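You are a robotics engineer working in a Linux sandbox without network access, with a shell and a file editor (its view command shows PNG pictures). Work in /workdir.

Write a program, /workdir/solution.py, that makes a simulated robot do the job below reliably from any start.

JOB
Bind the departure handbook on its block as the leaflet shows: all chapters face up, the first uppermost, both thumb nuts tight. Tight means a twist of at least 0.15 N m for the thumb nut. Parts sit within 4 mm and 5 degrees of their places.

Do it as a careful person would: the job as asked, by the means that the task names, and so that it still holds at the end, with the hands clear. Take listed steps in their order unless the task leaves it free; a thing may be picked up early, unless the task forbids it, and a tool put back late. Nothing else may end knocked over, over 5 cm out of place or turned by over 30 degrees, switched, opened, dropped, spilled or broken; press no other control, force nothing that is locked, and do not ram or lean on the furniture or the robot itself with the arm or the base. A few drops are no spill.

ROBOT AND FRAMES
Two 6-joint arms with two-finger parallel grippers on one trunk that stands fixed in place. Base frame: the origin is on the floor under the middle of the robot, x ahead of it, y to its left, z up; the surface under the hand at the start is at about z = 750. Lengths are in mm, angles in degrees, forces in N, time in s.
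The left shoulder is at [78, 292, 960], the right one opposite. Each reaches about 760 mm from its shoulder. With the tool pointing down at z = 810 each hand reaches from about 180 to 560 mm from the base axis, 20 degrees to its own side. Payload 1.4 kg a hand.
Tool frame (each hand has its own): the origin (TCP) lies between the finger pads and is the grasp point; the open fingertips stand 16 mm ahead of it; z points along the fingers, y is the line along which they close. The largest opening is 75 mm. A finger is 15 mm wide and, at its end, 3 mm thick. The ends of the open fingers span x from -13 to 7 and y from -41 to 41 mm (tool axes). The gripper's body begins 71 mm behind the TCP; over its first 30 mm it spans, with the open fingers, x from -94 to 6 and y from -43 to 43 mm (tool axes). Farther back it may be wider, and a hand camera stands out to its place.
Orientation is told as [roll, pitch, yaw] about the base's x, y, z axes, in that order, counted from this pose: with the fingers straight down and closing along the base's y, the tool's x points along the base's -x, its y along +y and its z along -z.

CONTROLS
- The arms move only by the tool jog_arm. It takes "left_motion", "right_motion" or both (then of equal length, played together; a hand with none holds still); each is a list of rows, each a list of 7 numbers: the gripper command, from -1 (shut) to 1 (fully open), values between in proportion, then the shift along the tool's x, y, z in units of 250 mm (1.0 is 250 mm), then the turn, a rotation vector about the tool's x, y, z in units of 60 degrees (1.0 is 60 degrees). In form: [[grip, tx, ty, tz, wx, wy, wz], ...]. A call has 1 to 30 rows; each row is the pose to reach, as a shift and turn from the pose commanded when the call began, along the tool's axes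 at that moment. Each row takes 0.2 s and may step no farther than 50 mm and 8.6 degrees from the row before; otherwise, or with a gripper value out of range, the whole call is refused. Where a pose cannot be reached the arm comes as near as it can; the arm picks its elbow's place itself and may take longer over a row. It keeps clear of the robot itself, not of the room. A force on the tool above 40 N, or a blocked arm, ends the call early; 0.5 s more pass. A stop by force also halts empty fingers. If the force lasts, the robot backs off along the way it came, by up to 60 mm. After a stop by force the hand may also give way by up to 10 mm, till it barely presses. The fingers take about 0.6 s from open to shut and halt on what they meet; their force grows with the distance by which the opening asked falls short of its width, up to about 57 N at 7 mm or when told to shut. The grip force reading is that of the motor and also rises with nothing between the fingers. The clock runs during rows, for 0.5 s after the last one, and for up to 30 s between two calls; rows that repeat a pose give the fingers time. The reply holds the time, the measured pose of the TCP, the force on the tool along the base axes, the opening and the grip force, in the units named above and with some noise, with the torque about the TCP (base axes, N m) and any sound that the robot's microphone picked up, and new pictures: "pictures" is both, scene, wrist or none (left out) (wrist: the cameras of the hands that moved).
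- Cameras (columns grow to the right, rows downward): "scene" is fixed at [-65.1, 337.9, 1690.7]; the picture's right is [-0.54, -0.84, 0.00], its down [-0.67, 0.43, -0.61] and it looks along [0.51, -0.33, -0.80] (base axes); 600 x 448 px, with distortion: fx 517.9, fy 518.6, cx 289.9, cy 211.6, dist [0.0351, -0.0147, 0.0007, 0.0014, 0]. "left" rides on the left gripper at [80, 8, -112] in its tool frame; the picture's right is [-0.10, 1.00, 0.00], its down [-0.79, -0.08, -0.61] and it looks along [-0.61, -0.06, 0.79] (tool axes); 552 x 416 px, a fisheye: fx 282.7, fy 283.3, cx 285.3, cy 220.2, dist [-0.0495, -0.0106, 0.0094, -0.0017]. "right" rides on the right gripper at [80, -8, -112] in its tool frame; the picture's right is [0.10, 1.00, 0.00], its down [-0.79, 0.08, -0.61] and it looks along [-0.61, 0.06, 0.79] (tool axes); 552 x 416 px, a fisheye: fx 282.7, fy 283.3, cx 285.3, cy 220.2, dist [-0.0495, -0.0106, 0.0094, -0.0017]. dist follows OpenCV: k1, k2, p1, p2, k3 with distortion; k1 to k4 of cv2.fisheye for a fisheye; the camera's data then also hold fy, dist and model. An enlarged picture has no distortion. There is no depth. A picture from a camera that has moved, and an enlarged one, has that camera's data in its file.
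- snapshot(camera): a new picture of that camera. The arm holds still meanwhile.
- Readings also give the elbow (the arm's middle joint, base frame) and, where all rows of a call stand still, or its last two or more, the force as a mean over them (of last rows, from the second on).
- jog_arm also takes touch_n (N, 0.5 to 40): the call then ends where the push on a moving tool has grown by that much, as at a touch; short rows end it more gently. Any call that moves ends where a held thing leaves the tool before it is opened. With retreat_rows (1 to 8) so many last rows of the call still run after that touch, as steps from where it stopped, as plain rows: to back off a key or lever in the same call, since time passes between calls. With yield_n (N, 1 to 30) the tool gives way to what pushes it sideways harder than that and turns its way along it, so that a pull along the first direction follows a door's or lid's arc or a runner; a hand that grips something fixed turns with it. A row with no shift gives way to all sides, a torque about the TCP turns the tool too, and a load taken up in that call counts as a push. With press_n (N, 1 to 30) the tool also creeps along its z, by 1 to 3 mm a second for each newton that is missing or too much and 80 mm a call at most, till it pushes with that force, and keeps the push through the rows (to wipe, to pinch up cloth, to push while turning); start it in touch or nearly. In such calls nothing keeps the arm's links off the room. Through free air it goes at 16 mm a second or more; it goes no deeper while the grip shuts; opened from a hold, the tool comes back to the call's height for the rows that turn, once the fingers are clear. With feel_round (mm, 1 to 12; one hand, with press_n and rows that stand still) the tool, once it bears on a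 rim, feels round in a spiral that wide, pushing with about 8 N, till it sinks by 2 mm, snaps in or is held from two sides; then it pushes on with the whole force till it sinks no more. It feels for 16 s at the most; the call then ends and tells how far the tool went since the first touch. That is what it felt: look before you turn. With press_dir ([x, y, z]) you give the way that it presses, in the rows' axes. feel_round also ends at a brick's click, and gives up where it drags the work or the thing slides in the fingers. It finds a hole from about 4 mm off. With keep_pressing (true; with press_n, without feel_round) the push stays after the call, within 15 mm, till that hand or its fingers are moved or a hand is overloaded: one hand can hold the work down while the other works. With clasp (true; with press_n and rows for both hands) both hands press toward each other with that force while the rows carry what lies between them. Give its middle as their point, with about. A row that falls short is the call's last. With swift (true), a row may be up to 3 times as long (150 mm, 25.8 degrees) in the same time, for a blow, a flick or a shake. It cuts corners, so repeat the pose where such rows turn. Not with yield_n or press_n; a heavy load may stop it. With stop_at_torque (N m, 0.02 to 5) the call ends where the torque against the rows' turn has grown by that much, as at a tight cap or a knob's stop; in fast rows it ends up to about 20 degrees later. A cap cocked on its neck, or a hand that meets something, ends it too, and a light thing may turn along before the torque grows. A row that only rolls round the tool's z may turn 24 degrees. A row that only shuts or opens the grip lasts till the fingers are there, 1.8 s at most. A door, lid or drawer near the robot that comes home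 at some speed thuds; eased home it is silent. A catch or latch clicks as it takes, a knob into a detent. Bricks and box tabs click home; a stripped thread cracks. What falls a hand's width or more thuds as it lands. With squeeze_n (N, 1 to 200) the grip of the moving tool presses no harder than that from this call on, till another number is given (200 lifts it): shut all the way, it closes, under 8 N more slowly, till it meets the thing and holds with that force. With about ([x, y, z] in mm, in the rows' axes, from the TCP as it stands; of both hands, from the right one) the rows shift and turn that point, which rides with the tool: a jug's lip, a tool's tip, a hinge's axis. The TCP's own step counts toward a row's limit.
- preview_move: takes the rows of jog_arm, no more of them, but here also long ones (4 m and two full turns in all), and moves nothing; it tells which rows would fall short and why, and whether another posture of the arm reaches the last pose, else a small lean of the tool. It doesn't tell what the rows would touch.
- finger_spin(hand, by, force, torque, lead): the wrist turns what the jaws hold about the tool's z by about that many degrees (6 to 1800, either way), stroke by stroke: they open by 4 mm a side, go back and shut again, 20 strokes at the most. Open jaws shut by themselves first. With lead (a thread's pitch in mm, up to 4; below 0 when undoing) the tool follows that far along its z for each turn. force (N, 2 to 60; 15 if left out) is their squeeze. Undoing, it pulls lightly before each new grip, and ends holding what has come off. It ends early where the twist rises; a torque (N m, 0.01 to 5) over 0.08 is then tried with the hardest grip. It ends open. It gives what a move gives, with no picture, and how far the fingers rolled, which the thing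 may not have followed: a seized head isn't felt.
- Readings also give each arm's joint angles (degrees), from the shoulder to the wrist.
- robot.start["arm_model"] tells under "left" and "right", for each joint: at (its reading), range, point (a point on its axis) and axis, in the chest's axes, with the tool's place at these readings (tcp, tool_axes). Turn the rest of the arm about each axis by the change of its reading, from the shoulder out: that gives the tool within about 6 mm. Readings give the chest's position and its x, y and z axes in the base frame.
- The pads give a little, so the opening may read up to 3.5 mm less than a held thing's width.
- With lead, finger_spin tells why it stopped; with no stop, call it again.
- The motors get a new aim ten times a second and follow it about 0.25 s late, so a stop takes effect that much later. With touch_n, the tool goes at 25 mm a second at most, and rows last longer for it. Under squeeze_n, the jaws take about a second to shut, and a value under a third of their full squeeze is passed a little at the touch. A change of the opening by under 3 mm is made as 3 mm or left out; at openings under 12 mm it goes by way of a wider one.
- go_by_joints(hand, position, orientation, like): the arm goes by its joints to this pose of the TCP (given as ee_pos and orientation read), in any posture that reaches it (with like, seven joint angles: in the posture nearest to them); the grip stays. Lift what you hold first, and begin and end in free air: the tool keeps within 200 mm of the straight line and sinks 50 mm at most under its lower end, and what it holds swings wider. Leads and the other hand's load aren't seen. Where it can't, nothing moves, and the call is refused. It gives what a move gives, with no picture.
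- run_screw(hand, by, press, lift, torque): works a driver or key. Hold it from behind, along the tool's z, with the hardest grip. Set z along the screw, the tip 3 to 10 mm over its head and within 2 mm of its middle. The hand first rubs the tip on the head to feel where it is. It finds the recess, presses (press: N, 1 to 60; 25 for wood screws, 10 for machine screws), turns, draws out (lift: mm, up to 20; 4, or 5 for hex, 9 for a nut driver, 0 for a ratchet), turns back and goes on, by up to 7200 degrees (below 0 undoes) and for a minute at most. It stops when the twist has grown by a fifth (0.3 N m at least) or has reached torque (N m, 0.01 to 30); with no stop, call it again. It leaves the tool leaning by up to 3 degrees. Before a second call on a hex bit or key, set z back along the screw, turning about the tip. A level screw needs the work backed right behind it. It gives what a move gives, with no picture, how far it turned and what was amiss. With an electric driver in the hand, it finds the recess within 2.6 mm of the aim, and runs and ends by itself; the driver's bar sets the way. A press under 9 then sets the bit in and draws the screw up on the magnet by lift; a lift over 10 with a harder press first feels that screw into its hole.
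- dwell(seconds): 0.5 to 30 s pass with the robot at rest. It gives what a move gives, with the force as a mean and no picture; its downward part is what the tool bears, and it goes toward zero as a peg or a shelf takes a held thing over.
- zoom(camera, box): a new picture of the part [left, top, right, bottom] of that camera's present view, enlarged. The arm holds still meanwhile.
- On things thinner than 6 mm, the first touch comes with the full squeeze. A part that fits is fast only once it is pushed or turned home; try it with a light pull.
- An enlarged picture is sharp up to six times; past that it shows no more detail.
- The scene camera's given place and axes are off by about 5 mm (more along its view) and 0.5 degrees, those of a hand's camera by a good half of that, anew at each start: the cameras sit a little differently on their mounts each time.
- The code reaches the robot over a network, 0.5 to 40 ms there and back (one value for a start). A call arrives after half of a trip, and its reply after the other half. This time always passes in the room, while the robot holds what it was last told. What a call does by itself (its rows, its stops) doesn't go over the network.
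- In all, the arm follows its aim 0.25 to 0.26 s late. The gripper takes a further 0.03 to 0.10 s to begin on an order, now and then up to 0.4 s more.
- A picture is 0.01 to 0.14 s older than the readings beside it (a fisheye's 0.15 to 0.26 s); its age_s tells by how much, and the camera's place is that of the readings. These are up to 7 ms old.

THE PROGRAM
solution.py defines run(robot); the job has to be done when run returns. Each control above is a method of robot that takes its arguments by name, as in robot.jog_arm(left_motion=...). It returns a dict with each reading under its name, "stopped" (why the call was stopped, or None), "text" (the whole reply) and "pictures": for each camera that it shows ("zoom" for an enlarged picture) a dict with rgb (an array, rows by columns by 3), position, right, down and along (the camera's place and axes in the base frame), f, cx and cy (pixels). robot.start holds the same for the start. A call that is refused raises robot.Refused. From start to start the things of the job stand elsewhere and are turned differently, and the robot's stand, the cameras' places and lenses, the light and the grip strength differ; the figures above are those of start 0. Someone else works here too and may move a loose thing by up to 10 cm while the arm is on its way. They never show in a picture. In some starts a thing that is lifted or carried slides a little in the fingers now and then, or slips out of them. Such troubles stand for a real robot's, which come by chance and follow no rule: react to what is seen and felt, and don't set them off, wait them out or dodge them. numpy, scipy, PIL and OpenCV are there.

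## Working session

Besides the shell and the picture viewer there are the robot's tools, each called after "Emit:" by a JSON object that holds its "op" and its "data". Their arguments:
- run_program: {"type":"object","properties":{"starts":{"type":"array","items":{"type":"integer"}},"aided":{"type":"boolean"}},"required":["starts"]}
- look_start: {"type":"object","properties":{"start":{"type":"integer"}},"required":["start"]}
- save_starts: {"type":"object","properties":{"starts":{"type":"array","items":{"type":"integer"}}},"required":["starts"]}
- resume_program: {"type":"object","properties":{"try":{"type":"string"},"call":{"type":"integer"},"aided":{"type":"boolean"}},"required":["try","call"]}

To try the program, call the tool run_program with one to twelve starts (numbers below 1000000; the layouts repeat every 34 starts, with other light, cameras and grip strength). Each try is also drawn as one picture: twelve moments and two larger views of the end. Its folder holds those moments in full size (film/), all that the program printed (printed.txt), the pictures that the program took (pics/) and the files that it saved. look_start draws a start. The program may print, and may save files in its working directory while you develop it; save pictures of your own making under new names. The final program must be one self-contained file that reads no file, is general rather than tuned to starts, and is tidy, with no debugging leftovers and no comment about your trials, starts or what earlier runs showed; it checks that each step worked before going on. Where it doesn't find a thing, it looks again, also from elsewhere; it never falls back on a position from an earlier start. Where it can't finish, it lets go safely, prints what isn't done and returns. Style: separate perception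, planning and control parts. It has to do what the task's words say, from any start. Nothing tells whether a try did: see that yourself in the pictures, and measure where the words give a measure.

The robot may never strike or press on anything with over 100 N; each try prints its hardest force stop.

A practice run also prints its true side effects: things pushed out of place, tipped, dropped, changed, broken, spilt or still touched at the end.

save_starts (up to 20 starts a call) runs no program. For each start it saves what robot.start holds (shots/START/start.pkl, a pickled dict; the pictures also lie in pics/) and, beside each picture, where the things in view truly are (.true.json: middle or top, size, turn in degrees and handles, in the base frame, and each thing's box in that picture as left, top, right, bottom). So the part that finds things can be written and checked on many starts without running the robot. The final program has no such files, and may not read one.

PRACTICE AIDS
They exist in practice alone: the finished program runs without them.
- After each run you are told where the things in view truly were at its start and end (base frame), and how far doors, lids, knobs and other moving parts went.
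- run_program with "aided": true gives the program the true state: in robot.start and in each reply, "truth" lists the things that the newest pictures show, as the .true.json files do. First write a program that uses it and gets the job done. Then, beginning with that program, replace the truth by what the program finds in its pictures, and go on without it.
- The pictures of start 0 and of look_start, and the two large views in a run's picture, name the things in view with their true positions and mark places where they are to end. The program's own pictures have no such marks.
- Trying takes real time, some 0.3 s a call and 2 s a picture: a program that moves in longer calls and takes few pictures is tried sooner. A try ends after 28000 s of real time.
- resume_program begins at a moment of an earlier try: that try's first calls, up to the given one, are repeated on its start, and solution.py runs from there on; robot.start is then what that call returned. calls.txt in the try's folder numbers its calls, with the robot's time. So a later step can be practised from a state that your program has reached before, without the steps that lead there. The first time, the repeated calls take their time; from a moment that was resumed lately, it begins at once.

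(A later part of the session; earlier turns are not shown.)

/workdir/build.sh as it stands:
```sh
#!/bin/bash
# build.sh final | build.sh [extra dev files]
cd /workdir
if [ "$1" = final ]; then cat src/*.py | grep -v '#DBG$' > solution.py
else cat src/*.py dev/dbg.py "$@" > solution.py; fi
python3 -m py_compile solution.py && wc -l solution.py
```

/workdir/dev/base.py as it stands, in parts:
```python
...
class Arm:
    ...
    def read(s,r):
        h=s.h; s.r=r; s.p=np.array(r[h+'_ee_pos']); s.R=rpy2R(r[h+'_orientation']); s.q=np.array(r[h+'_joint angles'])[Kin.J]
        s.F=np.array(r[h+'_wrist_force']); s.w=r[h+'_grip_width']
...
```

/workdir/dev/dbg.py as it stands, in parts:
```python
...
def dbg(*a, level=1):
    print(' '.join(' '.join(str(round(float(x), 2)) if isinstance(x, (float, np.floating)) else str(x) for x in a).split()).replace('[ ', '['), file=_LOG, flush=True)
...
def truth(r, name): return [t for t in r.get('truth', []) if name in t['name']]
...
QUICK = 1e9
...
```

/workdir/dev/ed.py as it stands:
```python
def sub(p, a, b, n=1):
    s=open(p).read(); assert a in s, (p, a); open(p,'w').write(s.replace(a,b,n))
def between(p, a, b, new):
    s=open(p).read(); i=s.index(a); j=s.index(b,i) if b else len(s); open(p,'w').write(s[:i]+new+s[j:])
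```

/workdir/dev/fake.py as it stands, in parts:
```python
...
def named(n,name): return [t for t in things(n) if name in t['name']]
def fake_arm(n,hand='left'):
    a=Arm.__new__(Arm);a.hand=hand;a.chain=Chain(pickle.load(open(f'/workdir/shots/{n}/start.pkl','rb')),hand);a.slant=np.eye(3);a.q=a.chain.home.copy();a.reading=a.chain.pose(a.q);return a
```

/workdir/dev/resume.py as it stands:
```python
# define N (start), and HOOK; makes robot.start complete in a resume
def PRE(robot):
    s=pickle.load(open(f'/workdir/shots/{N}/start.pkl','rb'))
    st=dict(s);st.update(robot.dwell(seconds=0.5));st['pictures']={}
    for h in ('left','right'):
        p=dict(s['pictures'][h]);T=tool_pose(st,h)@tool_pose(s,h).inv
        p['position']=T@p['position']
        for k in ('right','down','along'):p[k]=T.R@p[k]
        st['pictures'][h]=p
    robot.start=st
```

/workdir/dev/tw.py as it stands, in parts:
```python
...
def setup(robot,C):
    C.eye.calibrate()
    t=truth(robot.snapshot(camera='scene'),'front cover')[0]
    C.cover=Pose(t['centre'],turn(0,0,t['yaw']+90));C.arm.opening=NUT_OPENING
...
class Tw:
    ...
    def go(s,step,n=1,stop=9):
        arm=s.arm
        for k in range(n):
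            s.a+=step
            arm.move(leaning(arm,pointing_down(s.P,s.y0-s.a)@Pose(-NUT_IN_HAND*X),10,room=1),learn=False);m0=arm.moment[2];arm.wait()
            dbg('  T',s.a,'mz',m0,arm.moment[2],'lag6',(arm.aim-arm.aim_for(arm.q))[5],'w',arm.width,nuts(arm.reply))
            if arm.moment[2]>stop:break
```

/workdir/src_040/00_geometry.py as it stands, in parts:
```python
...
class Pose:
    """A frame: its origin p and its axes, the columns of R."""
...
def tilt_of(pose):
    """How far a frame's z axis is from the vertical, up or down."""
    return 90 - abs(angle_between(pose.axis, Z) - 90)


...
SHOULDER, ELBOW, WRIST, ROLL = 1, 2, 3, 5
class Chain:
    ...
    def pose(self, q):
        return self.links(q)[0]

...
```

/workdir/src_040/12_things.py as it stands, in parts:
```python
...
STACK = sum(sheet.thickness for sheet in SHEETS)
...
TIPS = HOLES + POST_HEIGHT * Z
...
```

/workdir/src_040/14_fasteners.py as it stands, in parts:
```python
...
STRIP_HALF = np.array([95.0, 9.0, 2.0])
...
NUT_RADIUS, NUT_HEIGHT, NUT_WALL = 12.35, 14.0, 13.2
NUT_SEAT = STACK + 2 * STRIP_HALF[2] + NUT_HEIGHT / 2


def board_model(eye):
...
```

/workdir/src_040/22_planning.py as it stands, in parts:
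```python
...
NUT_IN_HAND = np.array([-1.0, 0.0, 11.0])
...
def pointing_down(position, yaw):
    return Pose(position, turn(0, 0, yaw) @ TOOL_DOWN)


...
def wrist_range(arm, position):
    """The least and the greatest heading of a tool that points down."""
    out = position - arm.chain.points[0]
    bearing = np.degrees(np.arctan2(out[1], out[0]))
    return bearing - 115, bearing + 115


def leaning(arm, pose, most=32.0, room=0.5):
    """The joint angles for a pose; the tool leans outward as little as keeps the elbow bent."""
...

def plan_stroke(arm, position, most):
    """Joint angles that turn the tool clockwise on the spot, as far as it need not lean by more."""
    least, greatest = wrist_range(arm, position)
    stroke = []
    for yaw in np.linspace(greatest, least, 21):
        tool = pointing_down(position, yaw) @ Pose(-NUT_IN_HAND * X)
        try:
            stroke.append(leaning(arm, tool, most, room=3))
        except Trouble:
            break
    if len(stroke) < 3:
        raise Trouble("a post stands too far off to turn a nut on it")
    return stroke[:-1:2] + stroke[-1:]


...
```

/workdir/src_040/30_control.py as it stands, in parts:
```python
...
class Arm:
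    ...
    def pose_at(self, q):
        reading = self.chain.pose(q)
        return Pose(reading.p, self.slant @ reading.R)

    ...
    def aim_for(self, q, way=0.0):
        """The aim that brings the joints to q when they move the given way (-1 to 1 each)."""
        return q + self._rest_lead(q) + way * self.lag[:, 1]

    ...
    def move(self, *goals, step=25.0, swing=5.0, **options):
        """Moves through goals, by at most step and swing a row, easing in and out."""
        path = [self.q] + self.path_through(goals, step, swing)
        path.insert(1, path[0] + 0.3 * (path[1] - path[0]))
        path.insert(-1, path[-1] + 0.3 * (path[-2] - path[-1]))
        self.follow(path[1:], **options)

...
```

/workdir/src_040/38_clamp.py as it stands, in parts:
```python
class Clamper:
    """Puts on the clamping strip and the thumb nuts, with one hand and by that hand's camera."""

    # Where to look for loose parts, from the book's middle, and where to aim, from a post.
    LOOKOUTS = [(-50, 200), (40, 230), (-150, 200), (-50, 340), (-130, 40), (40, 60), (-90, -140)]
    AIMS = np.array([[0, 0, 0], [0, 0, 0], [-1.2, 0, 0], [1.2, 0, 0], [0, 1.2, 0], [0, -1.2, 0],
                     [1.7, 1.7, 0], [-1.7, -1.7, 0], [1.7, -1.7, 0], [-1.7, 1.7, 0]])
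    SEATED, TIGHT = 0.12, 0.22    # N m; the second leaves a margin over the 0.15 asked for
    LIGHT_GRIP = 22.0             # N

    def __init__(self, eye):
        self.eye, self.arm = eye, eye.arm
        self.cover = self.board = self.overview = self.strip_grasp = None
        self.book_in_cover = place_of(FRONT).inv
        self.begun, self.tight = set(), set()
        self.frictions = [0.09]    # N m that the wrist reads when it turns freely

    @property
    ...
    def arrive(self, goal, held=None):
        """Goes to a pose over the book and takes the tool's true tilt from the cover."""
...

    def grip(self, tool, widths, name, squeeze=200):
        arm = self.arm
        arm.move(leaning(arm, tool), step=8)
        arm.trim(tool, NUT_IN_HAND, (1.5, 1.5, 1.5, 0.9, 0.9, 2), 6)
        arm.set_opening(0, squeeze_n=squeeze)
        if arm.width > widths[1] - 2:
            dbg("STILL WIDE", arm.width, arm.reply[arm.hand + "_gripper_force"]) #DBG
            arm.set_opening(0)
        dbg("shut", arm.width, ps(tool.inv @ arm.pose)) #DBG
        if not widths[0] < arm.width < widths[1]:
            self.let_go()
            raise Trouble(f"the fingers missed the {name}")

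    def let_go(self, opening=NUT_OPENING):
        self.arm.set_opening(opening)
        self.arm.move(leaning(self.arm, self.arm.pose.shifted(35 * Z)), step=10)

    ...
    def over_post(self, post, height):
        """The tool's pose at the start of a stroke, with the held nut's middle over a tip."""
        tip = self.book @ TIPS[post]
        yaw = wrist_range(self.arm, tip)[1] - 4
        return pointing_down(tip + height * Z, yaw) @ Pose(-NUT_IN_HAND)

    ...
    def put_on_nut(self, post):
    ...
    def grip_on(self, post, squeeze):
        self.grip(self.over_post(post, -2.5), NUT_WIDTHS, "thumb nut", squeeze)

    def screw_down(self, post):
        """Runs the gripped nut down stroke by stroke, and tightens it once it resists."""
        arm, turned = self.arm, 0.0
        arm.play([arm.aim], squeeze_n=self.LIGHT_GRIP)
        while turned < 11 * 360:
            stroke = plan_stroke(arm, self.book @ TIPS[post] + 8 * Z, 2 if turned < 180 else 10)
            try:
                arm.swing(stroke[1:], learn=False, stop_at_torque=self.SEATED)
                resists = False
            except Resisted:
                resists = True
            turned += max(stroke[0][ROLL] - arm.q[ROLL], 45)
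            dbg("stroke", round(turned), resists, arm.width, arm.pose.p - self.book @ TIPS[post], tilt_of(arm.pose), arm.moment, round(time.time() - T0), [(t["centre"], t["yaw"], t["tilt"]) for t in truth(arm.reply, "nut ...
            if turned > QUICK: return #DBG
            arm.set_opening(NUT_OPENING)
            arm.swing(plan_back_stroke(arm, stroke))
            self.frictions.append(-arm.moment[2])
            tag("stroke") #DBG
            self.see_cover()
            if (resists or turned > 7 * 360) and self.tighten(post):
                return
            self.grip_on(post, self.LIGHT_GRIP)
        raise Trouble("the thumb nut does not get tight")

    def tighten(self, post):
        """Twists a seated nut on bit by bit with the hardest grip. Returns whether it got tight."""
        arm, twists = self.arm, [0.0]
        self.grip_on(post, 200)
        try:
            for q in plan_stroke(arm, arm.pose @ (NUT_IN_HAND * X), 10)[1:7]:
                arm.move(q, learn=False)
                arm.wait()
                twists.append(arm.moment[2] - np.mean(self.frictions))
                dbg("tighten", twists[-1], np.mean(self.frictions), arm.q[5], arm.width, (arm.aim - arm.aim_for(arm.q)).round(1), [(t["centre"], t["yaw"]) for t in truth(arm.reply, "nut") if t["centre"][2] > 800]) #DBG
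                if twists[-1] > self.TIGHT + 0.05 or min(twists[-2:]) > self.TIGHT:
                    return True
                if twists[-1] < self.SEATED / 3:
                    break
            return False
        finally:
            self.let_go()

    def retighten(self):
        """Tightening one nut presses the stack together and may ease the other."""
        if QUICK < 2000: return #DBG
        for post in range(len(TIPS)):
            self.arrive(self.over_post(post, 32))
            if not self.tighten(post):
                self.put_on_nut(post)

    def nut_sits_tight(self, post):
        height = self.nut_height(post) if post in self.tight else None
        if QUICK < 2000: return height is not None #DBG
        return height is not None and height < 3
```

```bash
cd /workdir && d=$(ls -d runs/04*_start62 | tail -1); echo $d; grep -E "^(PROBE|T |REPLY)" $d/log.txt | sed 's/\.0\b//g; s/ mz//; s/lag6//'
```

```text
runs/043_start62
PROBE 0 [166, 1] 49.7
T 20 0.25 0.14  -1.57 w 23.4 [147, 1]
T 40 0.2 0.19  -2.29 w 23.4 [128, 1]
T 41 0.23 0.22  -2.36 w 23.4 [127, 1]
T 42 0.25 0.24  -2.03 w 23.4 [126, 1]
T 43 0.26 0.15  -1.81 w 23.4 [125, 1]
T 44 0.26 0.22  -2.04 w 23.4 [124, 1]
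T 45 0.23 0.23  -2.19 w 23.4 [123, 1]
T 46 0.27 0.24  -1.66 w 23.4 [122, 1]
T 47 0.22 0.21  -2.21 w 23.4 [121, 1]
T 48 0.26 0.23  -2.1 w 23.4 [120, 1]
T 49 0.45 0.39  -3.04 w 23.4 [120, 1]
PROBE undo
T 48 0.36 0.36  -2.08 w 23.4 [120, 1]
T 47 0.25 0.26  -1.23 w 23.4 [120, 1]
T 46 -0.02 -0.02  0.73 w 23.4 [120, 1]
T 45 -0.13 -0.15  1.47 w 23.4 [120, 1]
T 44 -0.23 -0.2  1.65 w 23.4 [121, 1]
T 43 -0.16 -0.15  1.64 w 23.4 [122, 1]
T 42 -0.19 -0.16  2.03 w 23.4 [122, 1]
T 41 -0.24 -0.2  2.03 w 23.4 [123, 1]
T 40 -0.21 -0.2  2.22 w 23.4 [124, 1]
T 39 -0.26 -0.19  2.18 w 23.4 [125, 1]
PROBE 0 [125, 1] 49.9
T 1 0.19 0.18  -1.23 w 23.8 [124, 1]
T 2 0.21 0.19  -1.68 w 23.8 [124, 1]
T 3 0.25 0.19  -1.79 w 23.8 [123, 1]
T 4 0.29 0.2  -1.68 w 23.8 [122, 1]
T 5 0.25 0.21  -1.63 w 23.8 [121, 1]
T 6 0.37 0.32  -2.03 w 23.8 [120, 1]
T 7 0.4 0.38  -2.9 w 23.8 [120, 1]
T 8 0.48 0.53  -3.28 w 23.8 [120, 1]
PROBE 0 [120, 1] 50
PROBE undo
T -1 -0.2 -0.16  1.32 w 23.8 [121, 1]
T -2 -0.27 -0.19  1.77 w 23.8 [121, 1]
T -3 -0.28 -0.16  1.26 w 23.8 [123, 1]
T -4 -0.21 -0.14  1.8 w 23.8 [123, 1]
T -5 -0.24 -0.18  1.71 w 23.8 [124, 1]
T -6 -0.24 -0.18  1.8 w 23.8 [125, 1]
PROBE 0 [125, 1] 50.2
T 3 0.28 0.24  -1.97 w 23.8 [123, 1]
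T 6 0.29 0.19  -2.03 w 23.8 [120, 1]
T 9 0.53 0.52  -3.22 w 23.8 [120, 1]
T 12 0.46 0.45  -3 w 23.8 [120, 1]
T 15 0.49 0.47  -3.05 w 23.8 [120, 1]
T 18 0.48 0.48  -3.27 w 23.8 [120, 1]
T 21 0.48 0.48  -3.03 w 23.8 [120, 1]
T 24 0.38 0.41  -2.72 w 23.8 [120, 1]
T 27 0.41 0.38  -2.69 w 23.8 [120, 1]
T 30 0.44 0.42  -3.01 w 23.8 [120, 1]
T 33 0.4 0.37  -2.5 w 23.4 [120, 1]
T 36 0.34 0.34  -2.28 w 23.4 [120, 1]
T 39 0.28 0.25  -1.91 w 23 [120, 1]
T 42 0.31 0.31  -2.12 w 23 [120, 1]
T 45 0.43 0.41  -3.15 w 23 [120, 1]
T 48 0.6 0.6  -4.06 w 23 [120, 1]
PROBE undo
T 45 0.24 0.27  -1.38 w 23 [120, 1]
T 42 -0.26 -0.2  1.44 w 23 [121, 1]
T 39 -0.21 -0.17  1.9 w 23 [123, 1]
T 36 -0.27 -0.2  2.12 w 23 [126, 1]
T 33 -0.26 -0.2  1.67 w 23 [129, 1]
T 30 -0.23 -0.19  2.04 w 23 [132, 1]
T 27 -0.25 -0.19  1.87 w 23 [135, 1]
T 24 -0.22 -0.17  2.02 w 23 [138, 1]
T 21 -0.21 -0.16  1.78 w 23 [141, 1]
T 18 -0.2 -0.21  2.01 w 23 [144, 1]
T 15 -0.23 -0.19  1.44 w 23 [147, 1]
T 12 -0.17 -0.13  1.78 w 23 [150, 1]
T 9 -0.17 -0.15  1.24 w 23 [153, 1]
T 6 -0.19 -0.12  1.06 w 23 [157, 1]
PROBE redo
T 16 0.17 0.18  -1.55 w 23 [148, 1]
T 26 0.2 0.21  -1.86 w 23 [138, 1]
T 36 0.22 0.19  -2.38 w 23 [129, 1]
T 46 0.45 0.44  -3.26 w 23 [120, 1]
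T 56 0.62 0.65  -4.43 w 23.8 [120, 1]
T 66 0.39 0.39  -2.83 w 23.8 [120, 1]
PROBE 1 [120, 1] 49.7
T 12 0.41 0.33  -2.48 w 23.8 [120, -9]
T 24 0.38 0.33  -2.49 w 23.8 [120, -21]
T 36 0.41 0.29  -2.84 w 23.8 [120, -31]
T 48 0.29 0.24  -2.05 w 23.8 [120, -35]
T 51 0.22 0.19  -1.89 w 23.4 [120, -35]
T 54 0.3 0.26  -1.89 w 23.4 [120, -36]
T 57 0.32 0.24  -2.33 w 23 [120, -36]
T 60 0.44 0.34  -2.78 w 23 [120, -37]
T 63 0.49 0.39  -3 w 23 [120, -39]
T 66 0.45 0.42  -3.08 w 23 [120, -42]
T 69 0.5 0.38  -3 w 23 [120, -45]
T 72 0.46 0.4  -3.15 w 23 [120, -48]
T 75 0.48 0.41  -3.02 w 23 [120, -51]
T 78 0.45 0.4  -3.02 w 23 [120, -53]
T 81 0.46 0.46  -3.15 w 23 [120, -56]
T 84 0.63 0.65  -4.4 w 23 [120, -56]
PROBE undo
T 81 0.27 0.31  -1.75 w 23 [120, -56]
T 78 -0.22 -0.16  1.98 w 23 [120, -56]
T 75 -0.34 -0.34  2.36 w 23 [120, -56]
T 72 -0.41 -0.35  2.81 w 23 [120, -54]
T 69 -0.39 -0.36  2.88 w 23 [120, -52]
T 66 -0.43 -0.36  2.76 w 23 [120, -49]
T 63 -0.4 -0.31  3.07 w 23 [121, -46]
T 60 -0.38 -0.32  2.93 w 23 [121, -43]
T 57 -0.41 -0.36  2.95 w 23 [121, -40]
T 54 -0.4 -0.37  2.7 w 23 [121, -37]
T 51 -0.39 -0.34  3.1 w 23 [121, -35]
T 48 -0.38 -0.37  2.55 w 23 [121, -31]
T 45 -0.38 -0.31  2.86 w 23 [121, -28]
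T 42 -0.35 -0.28  2.42 w 23 [121, -25]
T 39 -0.36 -0.25  2.7 w 23 [121, -22]
T 36 -0.36 -0.29  2.96 w 23 [121, -20]
```

```bash
cd /workdir && cat dev/fake.py; cat > dev/t45.py <<'EOF'
exec(open('/workdir/dev/lib.py').read())
exec(open('/workdir/dev/fake.py').read())
for n,y in ((33,181),(18,231),(21,281),(31,None)):
    arm=fake_arm(n)
    if y is None: y=named(n,'back cover')[0]['centre'][1]+62
    for x in (548,553):
        P=np.array([x,y,867.]);lo,hi=wrist_range(arm,P);o=[]
        for a in range(0,150,15):
            tool=pointing_down(P,hi-4-a)@Pose(-NUT_IN_HAND*X);r=[]
            for most in (3,5,10):
                try:q=leaning(arm,tool,most,room=3);r.append(f"{tilt_of(arm.pose_at(q)):.0f}/{q[ELBOW]:.0f}")
                except Trouble:r.append('-')
            o.append(f"{a}:"+','.join(r))
        print(n,x,y,'  '.join(o))
EOF
python3 dev/t45.py
cat > dev/e17.py <<'EOF'
def HOOK(robot,S,C,steps):
    setup(robot,C)
    C.arm.wait=lambda *a:None
    t=Tw(C,0);t.go(20,2);t.go(4,34);C.let_go()
    t=Tw(C,0,36);t.go(4,26);C.let_go()
    t=Tw(C,1,36);t.go(8,20);C.let_go()
    t=Tw(C,1);t.go(4,30);C.let_go()
    return []
EOF
./build.sh dev/resume.py dev/tw.py dev/e17.py
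```

```text
exec(open('/workdir/dev/lib.py').read())
def things(n):
    d={}
    for c in ('scene','left','right'):
        j=json.load(open(f'/workdir/shots/{n}/pics/000_{c}.true.json'))
        for t in (j if isinstance(j,list) else j['things']): d[(t['name'],tuple(t['centre']))]=t
    return list(d.values())
def named(n,name): return [t for t in things(n) if name in t['name']]
def fake_arm(n,hand='left'):
    a=Arm.__new__(Arm);a.hand=hand;a.chain=Chain(pickle.load(open(f'/workdir/shots/{n}/start.pkl','rb')),hand);a.slant=np.eye(3);a.q=a.chain.home.copy();a.reading=a.chain.pose(a.q);return a
33 548 181 0:0/50,0/50,0/50  15:0/41,0/41,0/41  30:2/41,2/40,2/40  45:3/31,5/41,5/41  60:-,5/30,7/40  75:-,-,9/40  90:-,-,10/39  105:-,-,10/38  120:-,-,10/39  135:-,-,10/40
33 553 181 0:0/46,0/46,0/46  15:1/41,1/40,1/40  30:3/38,3/40,3/40  45:-,5/36,6/40  60:-,-,8/40  75:-,-,10/40  90:-,-,10/36  105:-,-,10/33  120:-,-,10/33  135:-,-,10/37
18 548 231 0:0/56,0/56,0/56  15:0/48,0/48,0/48  30:0/40,0/40,0/40  45:2/39,3/40,3/40  60:3/31,5/41,5/41  75:-,5/33,6/40  90:-,5/24,8/40  105:-,-,8/39  120:-,-,8/40  135:-,5/26,7/40
18 553 231 0:0/53,0/53,0/53  15:0/45,0/45,0/45  30:1/40,1/40,1/40  45:3/36,4/40,4/40  60:-,5/36,6/40  75:-,5/24,8/41  90:-,-,9/40  105:-,-,9/40  120:-,-,9/40  135:-,-,9/40
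21 548 281 0:0/58,0/58,0/58  15:0/52,0/52,0/52  30:0/44,0/44,0/44  45:2/41,1/40,1/40  60:3/36,4/40,4/40  75:3/26,5/38,5/40  90:-,5/32,6/40  105:-,5/28,7/40  120:-,5/29,7/40  135:-,5/33,6/40
21 553 281 0:0/55,0/55,0/55  15:0/48,0/48,0/48  30:0/40,0/40,0/40  45:3/41,3/40,3/40  60:3/30,5/40,5/40  75:-,5/32,6/40  90:-,5/23,8/40  105:-,-,8/40  120:-,-,8/40  135:-,5/25,7/39
31 548 281.0 0:0/58,0/58,0/58  15:0/52,0/52,0/52  30:0/43,0/43,0/43  45:2/41,1/40,1/40  60:3/36,4/40,4/40  75:3/26,5/38,5/40  90:-,5/32,6/40  105:-,5/28,7/40  120:-,5/29,7/40  135:-,5/33,6/40
31 553 281.0 0:0/55,0/55,0/55  15:0/48,0/48,0/48  30:0/40,0/40,0/40  45:3/41,3/40,3/40  60:3/30,5/40,5/40  75:-,5/32,6/40  90:-,5/23,8/40  105:-,-,8/40  120:-,-,8/41  135:-,5/25,7/39
2139 solution.py
```

Emit:
{"op": "resume_program", "data": {"try": "040_start62", "call": 501, "aided": true}}

```text
start 62: the program crashed; ended at 1089 s after 110 calls; force stops 0; side effects: none; picture: runs/044_start62/film.png
truly, at the start (base frame, mm): daily life chapter middle [401.0, -339.0, 835.0], turned 135.0 degrees; enrolment chapter middle [395.0, -219.0, 835.0], turned 124.0 degrees; insurance chapter middle [404.0, -399.0, 835.0], turned 109.0 degrees; bank chapter middle [398.0, -279.0, 835.0], turned 93.0 degrees; housing chapter middle [393.0, -189.0, 835.0], turned 76.0 degrees; flight chapter middle [402.0, -369.0, 835.0], turned 62.0 degrees; visa chapter middle [396.0, -249.0, 835.0], turned 51.0 degrees; front cover middle [399.0, -309.0, 830.0], turned 93.0 degrees; clamping strip middle [389.0, 293.0, 772.0], turned -100.0 degrees; thumb nut middle [493.0, 323.0, 765.0], turned 100.0 degrees; thumb nut middle [349.0, 349.0, 765.0], turned -168.0 degrees; back cover middle [408.0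, 119.0, 835.0], turned -90.0 degrees; binding block middle [408.0, 120.0, 782.0], turned -90.0 degrees; chapter sorter middle [399.0, -294.0, 778.0], turned -87.0 degrees; fastener board middle [394.0, 318.0, 760.0], turned -100.0 degrees
truly, at the end (base frame, mm): daily life chapter middle [406.0, 115.0, 815.0], turned -91.0 degrees; enrolment chapter middle [406.0, 115.0, 819.0], turned -91.0 degrees; insurance chapter middle [405.0, 115.0, 823.0], turned -91.0 degrees; bank chapter middle [405.0, 115.0, 827.0], turned -91.0 degrees; housing chapter middle [405.0, 114.0, 831.0], turned -91.0 degrees; flight chapter middle [406.0, 115.0, 835.0], turned -91.0 degrees; visa chapter middle [405.0, 115.0, 839.0], turned -91.0 degrees; front cover middle [405.0, 120.0, 842.0], turned -91.0 degrees; clamping strip middle [407.0, 182.0, 846.0], turned -90.0 degrees; thumb nut middle [447.0, 182.0, 855.0], turned -29.0 degrees; thumb nut middle [367.0, 182.0, 855.0], turned 121.0 degrees; back cover middle [407.0, 120.0, 835.0], turned -90.0 degrees; binding block middle [408.0, 120.0, 782.0], turned -90.0 degrees; fastener board middle [394.0, 318.0, 760.0], turned -100.0 degrees; leaflet middle [750.0, 122.0, 883.0], turned -91.0 degrees; chapter sorter middle [399.0, -294.0, 778.0], turned -87.0 degrees
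Traceback (most recent call last):
  File "solution.py", line 2090, in run
    try: PRE(robot); _run(robot)
                     ~~~~^^^^^^^
  File "solution.py", line 2060, in run
    steps = HOOK(robot, stacker, clamper, steps) #DBG
  File "solution.py", line 2137, in HOOK
    t=Tw(C,1,36);t.go(8,20);C.let_go()
                 ~~~~^^^^^^
  File "solution.py", line 2129, in go
    arm.move(leaning(arm,pointing_down(s.P,s.y0-s.a)@Pose(-NUT_IN_HAND*X),10,room=1),learn=False);m0=arm.moment[2];arm.wait()
    ~~~~~~~~^^^^^^^^^^^^^^^^^^^^^^^^^^^^^^^^^^^^^^^^^^^^^^^^^^^^^^^^^^^^^^^^^^^^^^^^^^^^^^^^^^^^^
  File "solution.py", line 1322, in move
    self.follow(path[1:], **options)
    ~~~~~~~~~~~^^^^^^^^^^^^^^^^^^^^^
  File "solution.py", line 1278, in follow
    self.play(aims + aims[-1:] * 2, **options)
    ~~~~~~~~~^^^^^^^^^^^^^^^^^^^^^^^^^^^^^^^^^
  File "solution.py", line 1270, in play
    raise kind(f"the {self.hand} arm was stopped: {why}")
<run_path>.Trouble: the left arm was stopped: stopped in row 6 (left hand): the held thing left the tool; the commanded pose is now the measured one
```

```bash
cd /workdir && d=$(ls -d runs/04*_start62 | tail -1); echo $d; grep -E "^(PROBE|T |REPLY)" $d/log.txt | sed 's/\.0\b//g; s/[][,]//g' | awk '/^PROBE/{p=$2; printf "\n%s\n",$0; next} /^T /{printf "%s:%s(%s) ",$2,$4,$(10+p); next} {print}'
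```

```text
runs/044_start62

PROBE 0 166 1 49.6
20:0.19(148) 40:0.21(129) 44:0.28(124) 48:0.26(120) 52:0.7(120) 56:0.64(120) 60:0.57(120) 64:0.48(120) 68:0.34(120) 72:0.21(120) 76:0.25(120) 80:0.46(120) 84:0.64(120) 88:0.63(120) 92:0.56(120) 96:0.5(120) 100:0.5(120) 104:0.49(120) 108:0.47(120) 112:0.43(120) 116:0.39(120) 120:0.45(120) 124:0.38(120) 128:0.35(120) 132:0.31(120) 136:0.42(120) 140:0.67(120) 144:0.71(120) 148:0.57(120) 152:0.5(120) 156:0.4(120) 160:0.33(120) 164:0.24(120) 168:0.39(120) 172:0.57(120) 176:0.68(120) 
PROBE 0 120 1 29.9
4:0.36(120) 8:0.36(120) 12:0.32(120) 16:0.35(120) 20:0.28(120) 24:0.27(120) 28:0.25(120) 32:0.29(120) 36:0.27(120) 40:0.25(120) 44:0.29(120) 48:0.4(120) 52:0.43(120) 56:0.37(120) 60:0.37(120) 64:0.34(120) 68:0.23(120) 72:0.18(120) 76:0.19(120) 80:0.33(120) 84:0.46(120) 88:0.36(120) 92:0.36(120) 96:0.33(120) 100:0.35(120) 104:0.31(120) 
PROBE 1 120 1 29.8
8:0.27(0) 16:0.17(0) 24:0.36(0) 32:0.39(-3) 40:0.36(-4) 48:0.33(-4) 56:0.32(-5) 64:0.26(-5) 72:0.25(-5) 80:0.18(-5) 88:0.39(-6) 96:0.43(-10) 104:0.45(-17) 112:0.42(-26) 120:0.39(-29) 128:0.14(-29) 136:0.29(-30) 144:0.2(-30) 152:0.1(-30) REPLY 1088.1 stopped in row 6 (left hand): the held thing left the tool; the commanded pose is now the measured one
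```

```bash
cd /workdir && python3 - <<'EOF'
exec(open('dev/ed.py').read())
f='src/14_fasteners.py'
s=open(f).read().rstrip('\n')+'''


def stopped_dead(twists):
    """Whether a nut is home and tight, by the twists felt at short steps of the wrist.

    While it only rubs on the strip, the twist grows slowly, and the other nut can ease it again.
    Once it is home, the twist leaps, and falls as the fingers ride over one of its corners.
    """
    return any(peak - TIGHT > max(min(twists[:k][-2:]), min(twists[k + 1:]), SNUG)
               for k, peak in enumerate(twists[1:-1], 1))


'''
open(f,'w').write(s)
sub(f,'''NUT_SEAT = STACK + 2 * STRIP_HALF[2] + NUT_HEIGHT / 2
''','''NUT_SEAT = STACK + 2 * STRIP_HALF[2] + NUT_HEIGHT / 2
LOOSE, SNUG, TIGHT = 0.07, 0.12, 0.15    # twists on a nut, N m
''')
f='src/22_planning.py'
sub(f,'def plan_stroke(arm, position, most):','def plan_stroke(arm, position, most, stride):')
sub(f,'np.linspace(greatest, least, 21)','np.linspace(greatest, least, 31)')
sub(f,'''    if len(stroke) < 3:''','''    if len(stroke) < 4:''')
sub(f,'stroke[:-1:2] + stroke[-1:]','stroke[:-1:stride] + stroke[-1:]')
f='src/38_clamp.py'
sub(f,'''    SEATED, TIGHT = 0.12, 0.22    # N m; the second leaves a margin over the 0.15 asked for
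    LIGHT_GRIP = 22.0             # N
''','''    LIGHT_GRIP, HARD_GRIP = 22, 200    # N
''')
sub(f,'squeeze=200):','squeeze=HARD_GRIP):')
sub(f,'''            stroke = plan_stroke(arm, self.book @ TIPS[post] + 8 * Z, 2 if turned < 180 else 10)
''','''            stroke = plan_stroke(arm, self.book @ TIPS[post] + 8 * Z, 2 if turned < 180 else 10, 3)
''')
sub(f,'stop_at_torque=self.SEATED','stop_at_torque=SNUG')
between(f,'    def tighten(self, post):','    def nut_sits_tight','''    def tighten(self, post):
        """Twists a snug nut home bit by bit, with the hardest grip. Returns whether it is tight."""
        arm = self.arm
        for _ in range(5):
            self.grip_on(post, self.HARD_GRIP)
            twists = []
            dbg("hard", post, arm.reply["left_gripper_force"], np.mean(self.frictions)) #DBG
            try:
                for q in plan_stroke(arm, arm.pose @ (NUT_IN_HAND * X), 8, 1)[1:16]:
                    arm.move(q, learn=False)
                    twists.append(arm.moment[2] - np.mean(self.frictions))
                    dbg("tighten", twists[-1], ([t["yaw"] for t in truth(arm.reply, "nut") if np.linalg.norm(t["centre"] - arm.pose.p) < 35] + ["-"])[0], arm.q[5], arm.width, (arm.aim - arm.aim_for(arm.q)).round(1), (arm.pose.p - self.book @ TIPS[post]).round(1)) #DBG
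                    if stopped_dead(twists):
                        return True
                    if len(twists) > 1 and max(twists[-3:]) < LOOSE:
                        return False
            finally:
                self.let_go()
            self.arrive(self.over_post(post, 32))
        return False

    def retighten(self):
        """Tightening one nut presses the stack together, so that the other may go farther."""
        if QUICK < 2000: return #DBG
        for post in range(len(TIPS)):
            self.arrive(self.over_post(post, 32))
            if not self.tighten(post):
                self.put_on_nut(post)

''')
EOF
awk 'length>100 && !/#DBG$/' src/*.py
cat > dev/twsum.sh <<'EOF'
#!/bin/bash
# twsum.sh run-prefix : twists (x100), * where the nut truly did not turn
for d in /workdir/runs/$1*; do python3 - $d <<'PY'
import sys
print('##',sys.argv[1].split('/')[-1],end='')
last=None
for l in open(sys.argv[1]+'/log.txt'):
    w=l.split()
    if w[0]=='hard': print(f"\n {'NF'[int(w[1])]} {float(w[2]):.0f}N:",end='');last=None
    if w[0]=='tighten':
        y=None if w[2]=='-' else float(w[2])
        print(f" {round(float(w[1])*100)}"+('*' if None not in(y,last) and abs((y-last+180)%360-180)<=1 else ''),end='');last=y
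    if w[0]=='TROUBLE' or 'crack' in l or w[0]=='=====' and 'again' in l: print('\n',l.strip()[:110],end='')
print()
PY
done
EOF
chmod +x dev/twsum.sh
cat > dev/e17.py <<'EOF'
def HOOK(robot,S,C,steps):
    setup(robot,C);C.begun={0,1}
    return steps[-1:]*4
EOF
./build.sh dev/resume.py dev/tw.py dev/e17.py
```

```text
2147 solution.py
```

Emit:
{"op": "resume_program", "data": {"try": "040_start62", "call": 501, "aided": true}}

```text
start 62: the program ran to its end; ended at 1159 s after 150 calls; force stops 0; side effects: none; picture: runs/045_start62/film.png
truly, at the start (base frame, mm): daily life chapter middle [401.0, -339.0, 835.0], turned 135.0 degrees; enrolment chapter middle [395.0, -219.0, 835.0], turned 124.0 degrees; insurance chapter middle [404.0, -399.0, 835.0], turned 109.0 degrees; bank chapter middle [398.0, -279.0, 835.0], turned 93.0 degrees; housing chapter middle [393.0, -189.0, 835.0], turned 76.0 degrees; flight chapter middle [402.0, -369.0, 835.0], turned 62.0 degrees; visa chapter middle [396.0, -249.0, 835.0], turned 51.0 degrees; front cover middle [399.0, -309.0, 830.0], turned 93.0 degrees; clamping strip middle [389.0, 293.0, 772.0], turned -100.0 degrees; thumb nut middle [493.0, 323.0, 765.0], turned 100.0 degrees; thumb nut middle [349.0, 349.0, 765.0], turned -168.0 degrees; back cover middle [408.0, 119.0, 835.0], turned -90.0 degrees; binding block middle [408.0, 120.0, 782.0], turned -90.0 degrees; chapter sorter middle [399.0, -294.0, 778.0], turned -87.0 degrees; fastener board middle [394.0, 318.0, 760.0], turned -100.0 degrees
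truly, at the end (base frame, mm): daily life chapter middle [406.0, 114.0, 815.0], turned -91.0 degrees; enrolment chapter middle [406.0, 114.0, 819.0], turned -91.0 degrees; insurance chapter middle [406.0, 114.0, 823.0], turned -91.0 degrees; bank chapter middle [406.0, 114.0, 827.0], turned -91.0 degrees; housing chapter middle [406.0, 113.0, 831.0], turned -91.0 degrees; flight chapter middle [406.0, 114.0, 835.0], turned -91.0 degrees; visa chapter middle [406.0, 114.0, 839.0], turned -91.0 degrees; front cover middle [406.0, 119.0, 842.0], turned -91.0 degrees; clamping strip middle [409.0, 181.0, 846.0], turned -91.0 degrees; thumb nut middle [448.0, 180.0, 855.0], turned -56.0 degrees; thumb nut middle [368.0, 181.0, 855.0], turned 120.0 degrees; back cover middle [408.0, 119.0, 835.0], turned -90.0 degrees; binding block middle [408.0, 120.0, 782.0], turned -90.0 degrees; chapter sorter middle [399.0, -294.0, 778.0], turned -87.0 degrees; fastener board middle [394.0, 318.0, 760.0], turned -100.0 degrees
The handbook is bound.
```

```bash
cd /workdir && dev/twsum.sh 045
```

```text
## 045_start62
 ===== try both thumb nuts again 900.4 6
 N 50N: 12 5 8 13 12 18 47 56* 35*
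 F 50N: 35 34 33 28 37 34 28 15* 36 44 39 56* 44* 42* 38*
 ===== try both thumb nuts again 970.0 262
 N 50N: 39 46* 32* 33* 30* 18* 58* 56* 12*
 F 50N: 43 46* 36* 35* 28* 19* 53* 58* 14*
 ===== try both thumb nuts again 1033.3 453
 N 51N: 43 46* 40* 33* 34* 17* 57* 50* 32*
 F 50N: 44 36* 44* 33* 29* 21* 57* 56* 36*
 ===== try both thumb nuts again 1093.0 654
 N 50N: 42 45* 35* 33* 29* 18* 56* 59* 30*
 F 50N: 44 43* 39* 30* 26* 23* 59* 52* 33*
```

```bash
cd /workdir && ./build.sh && cp -r src src_045
```

```text
2105 solution.py
```

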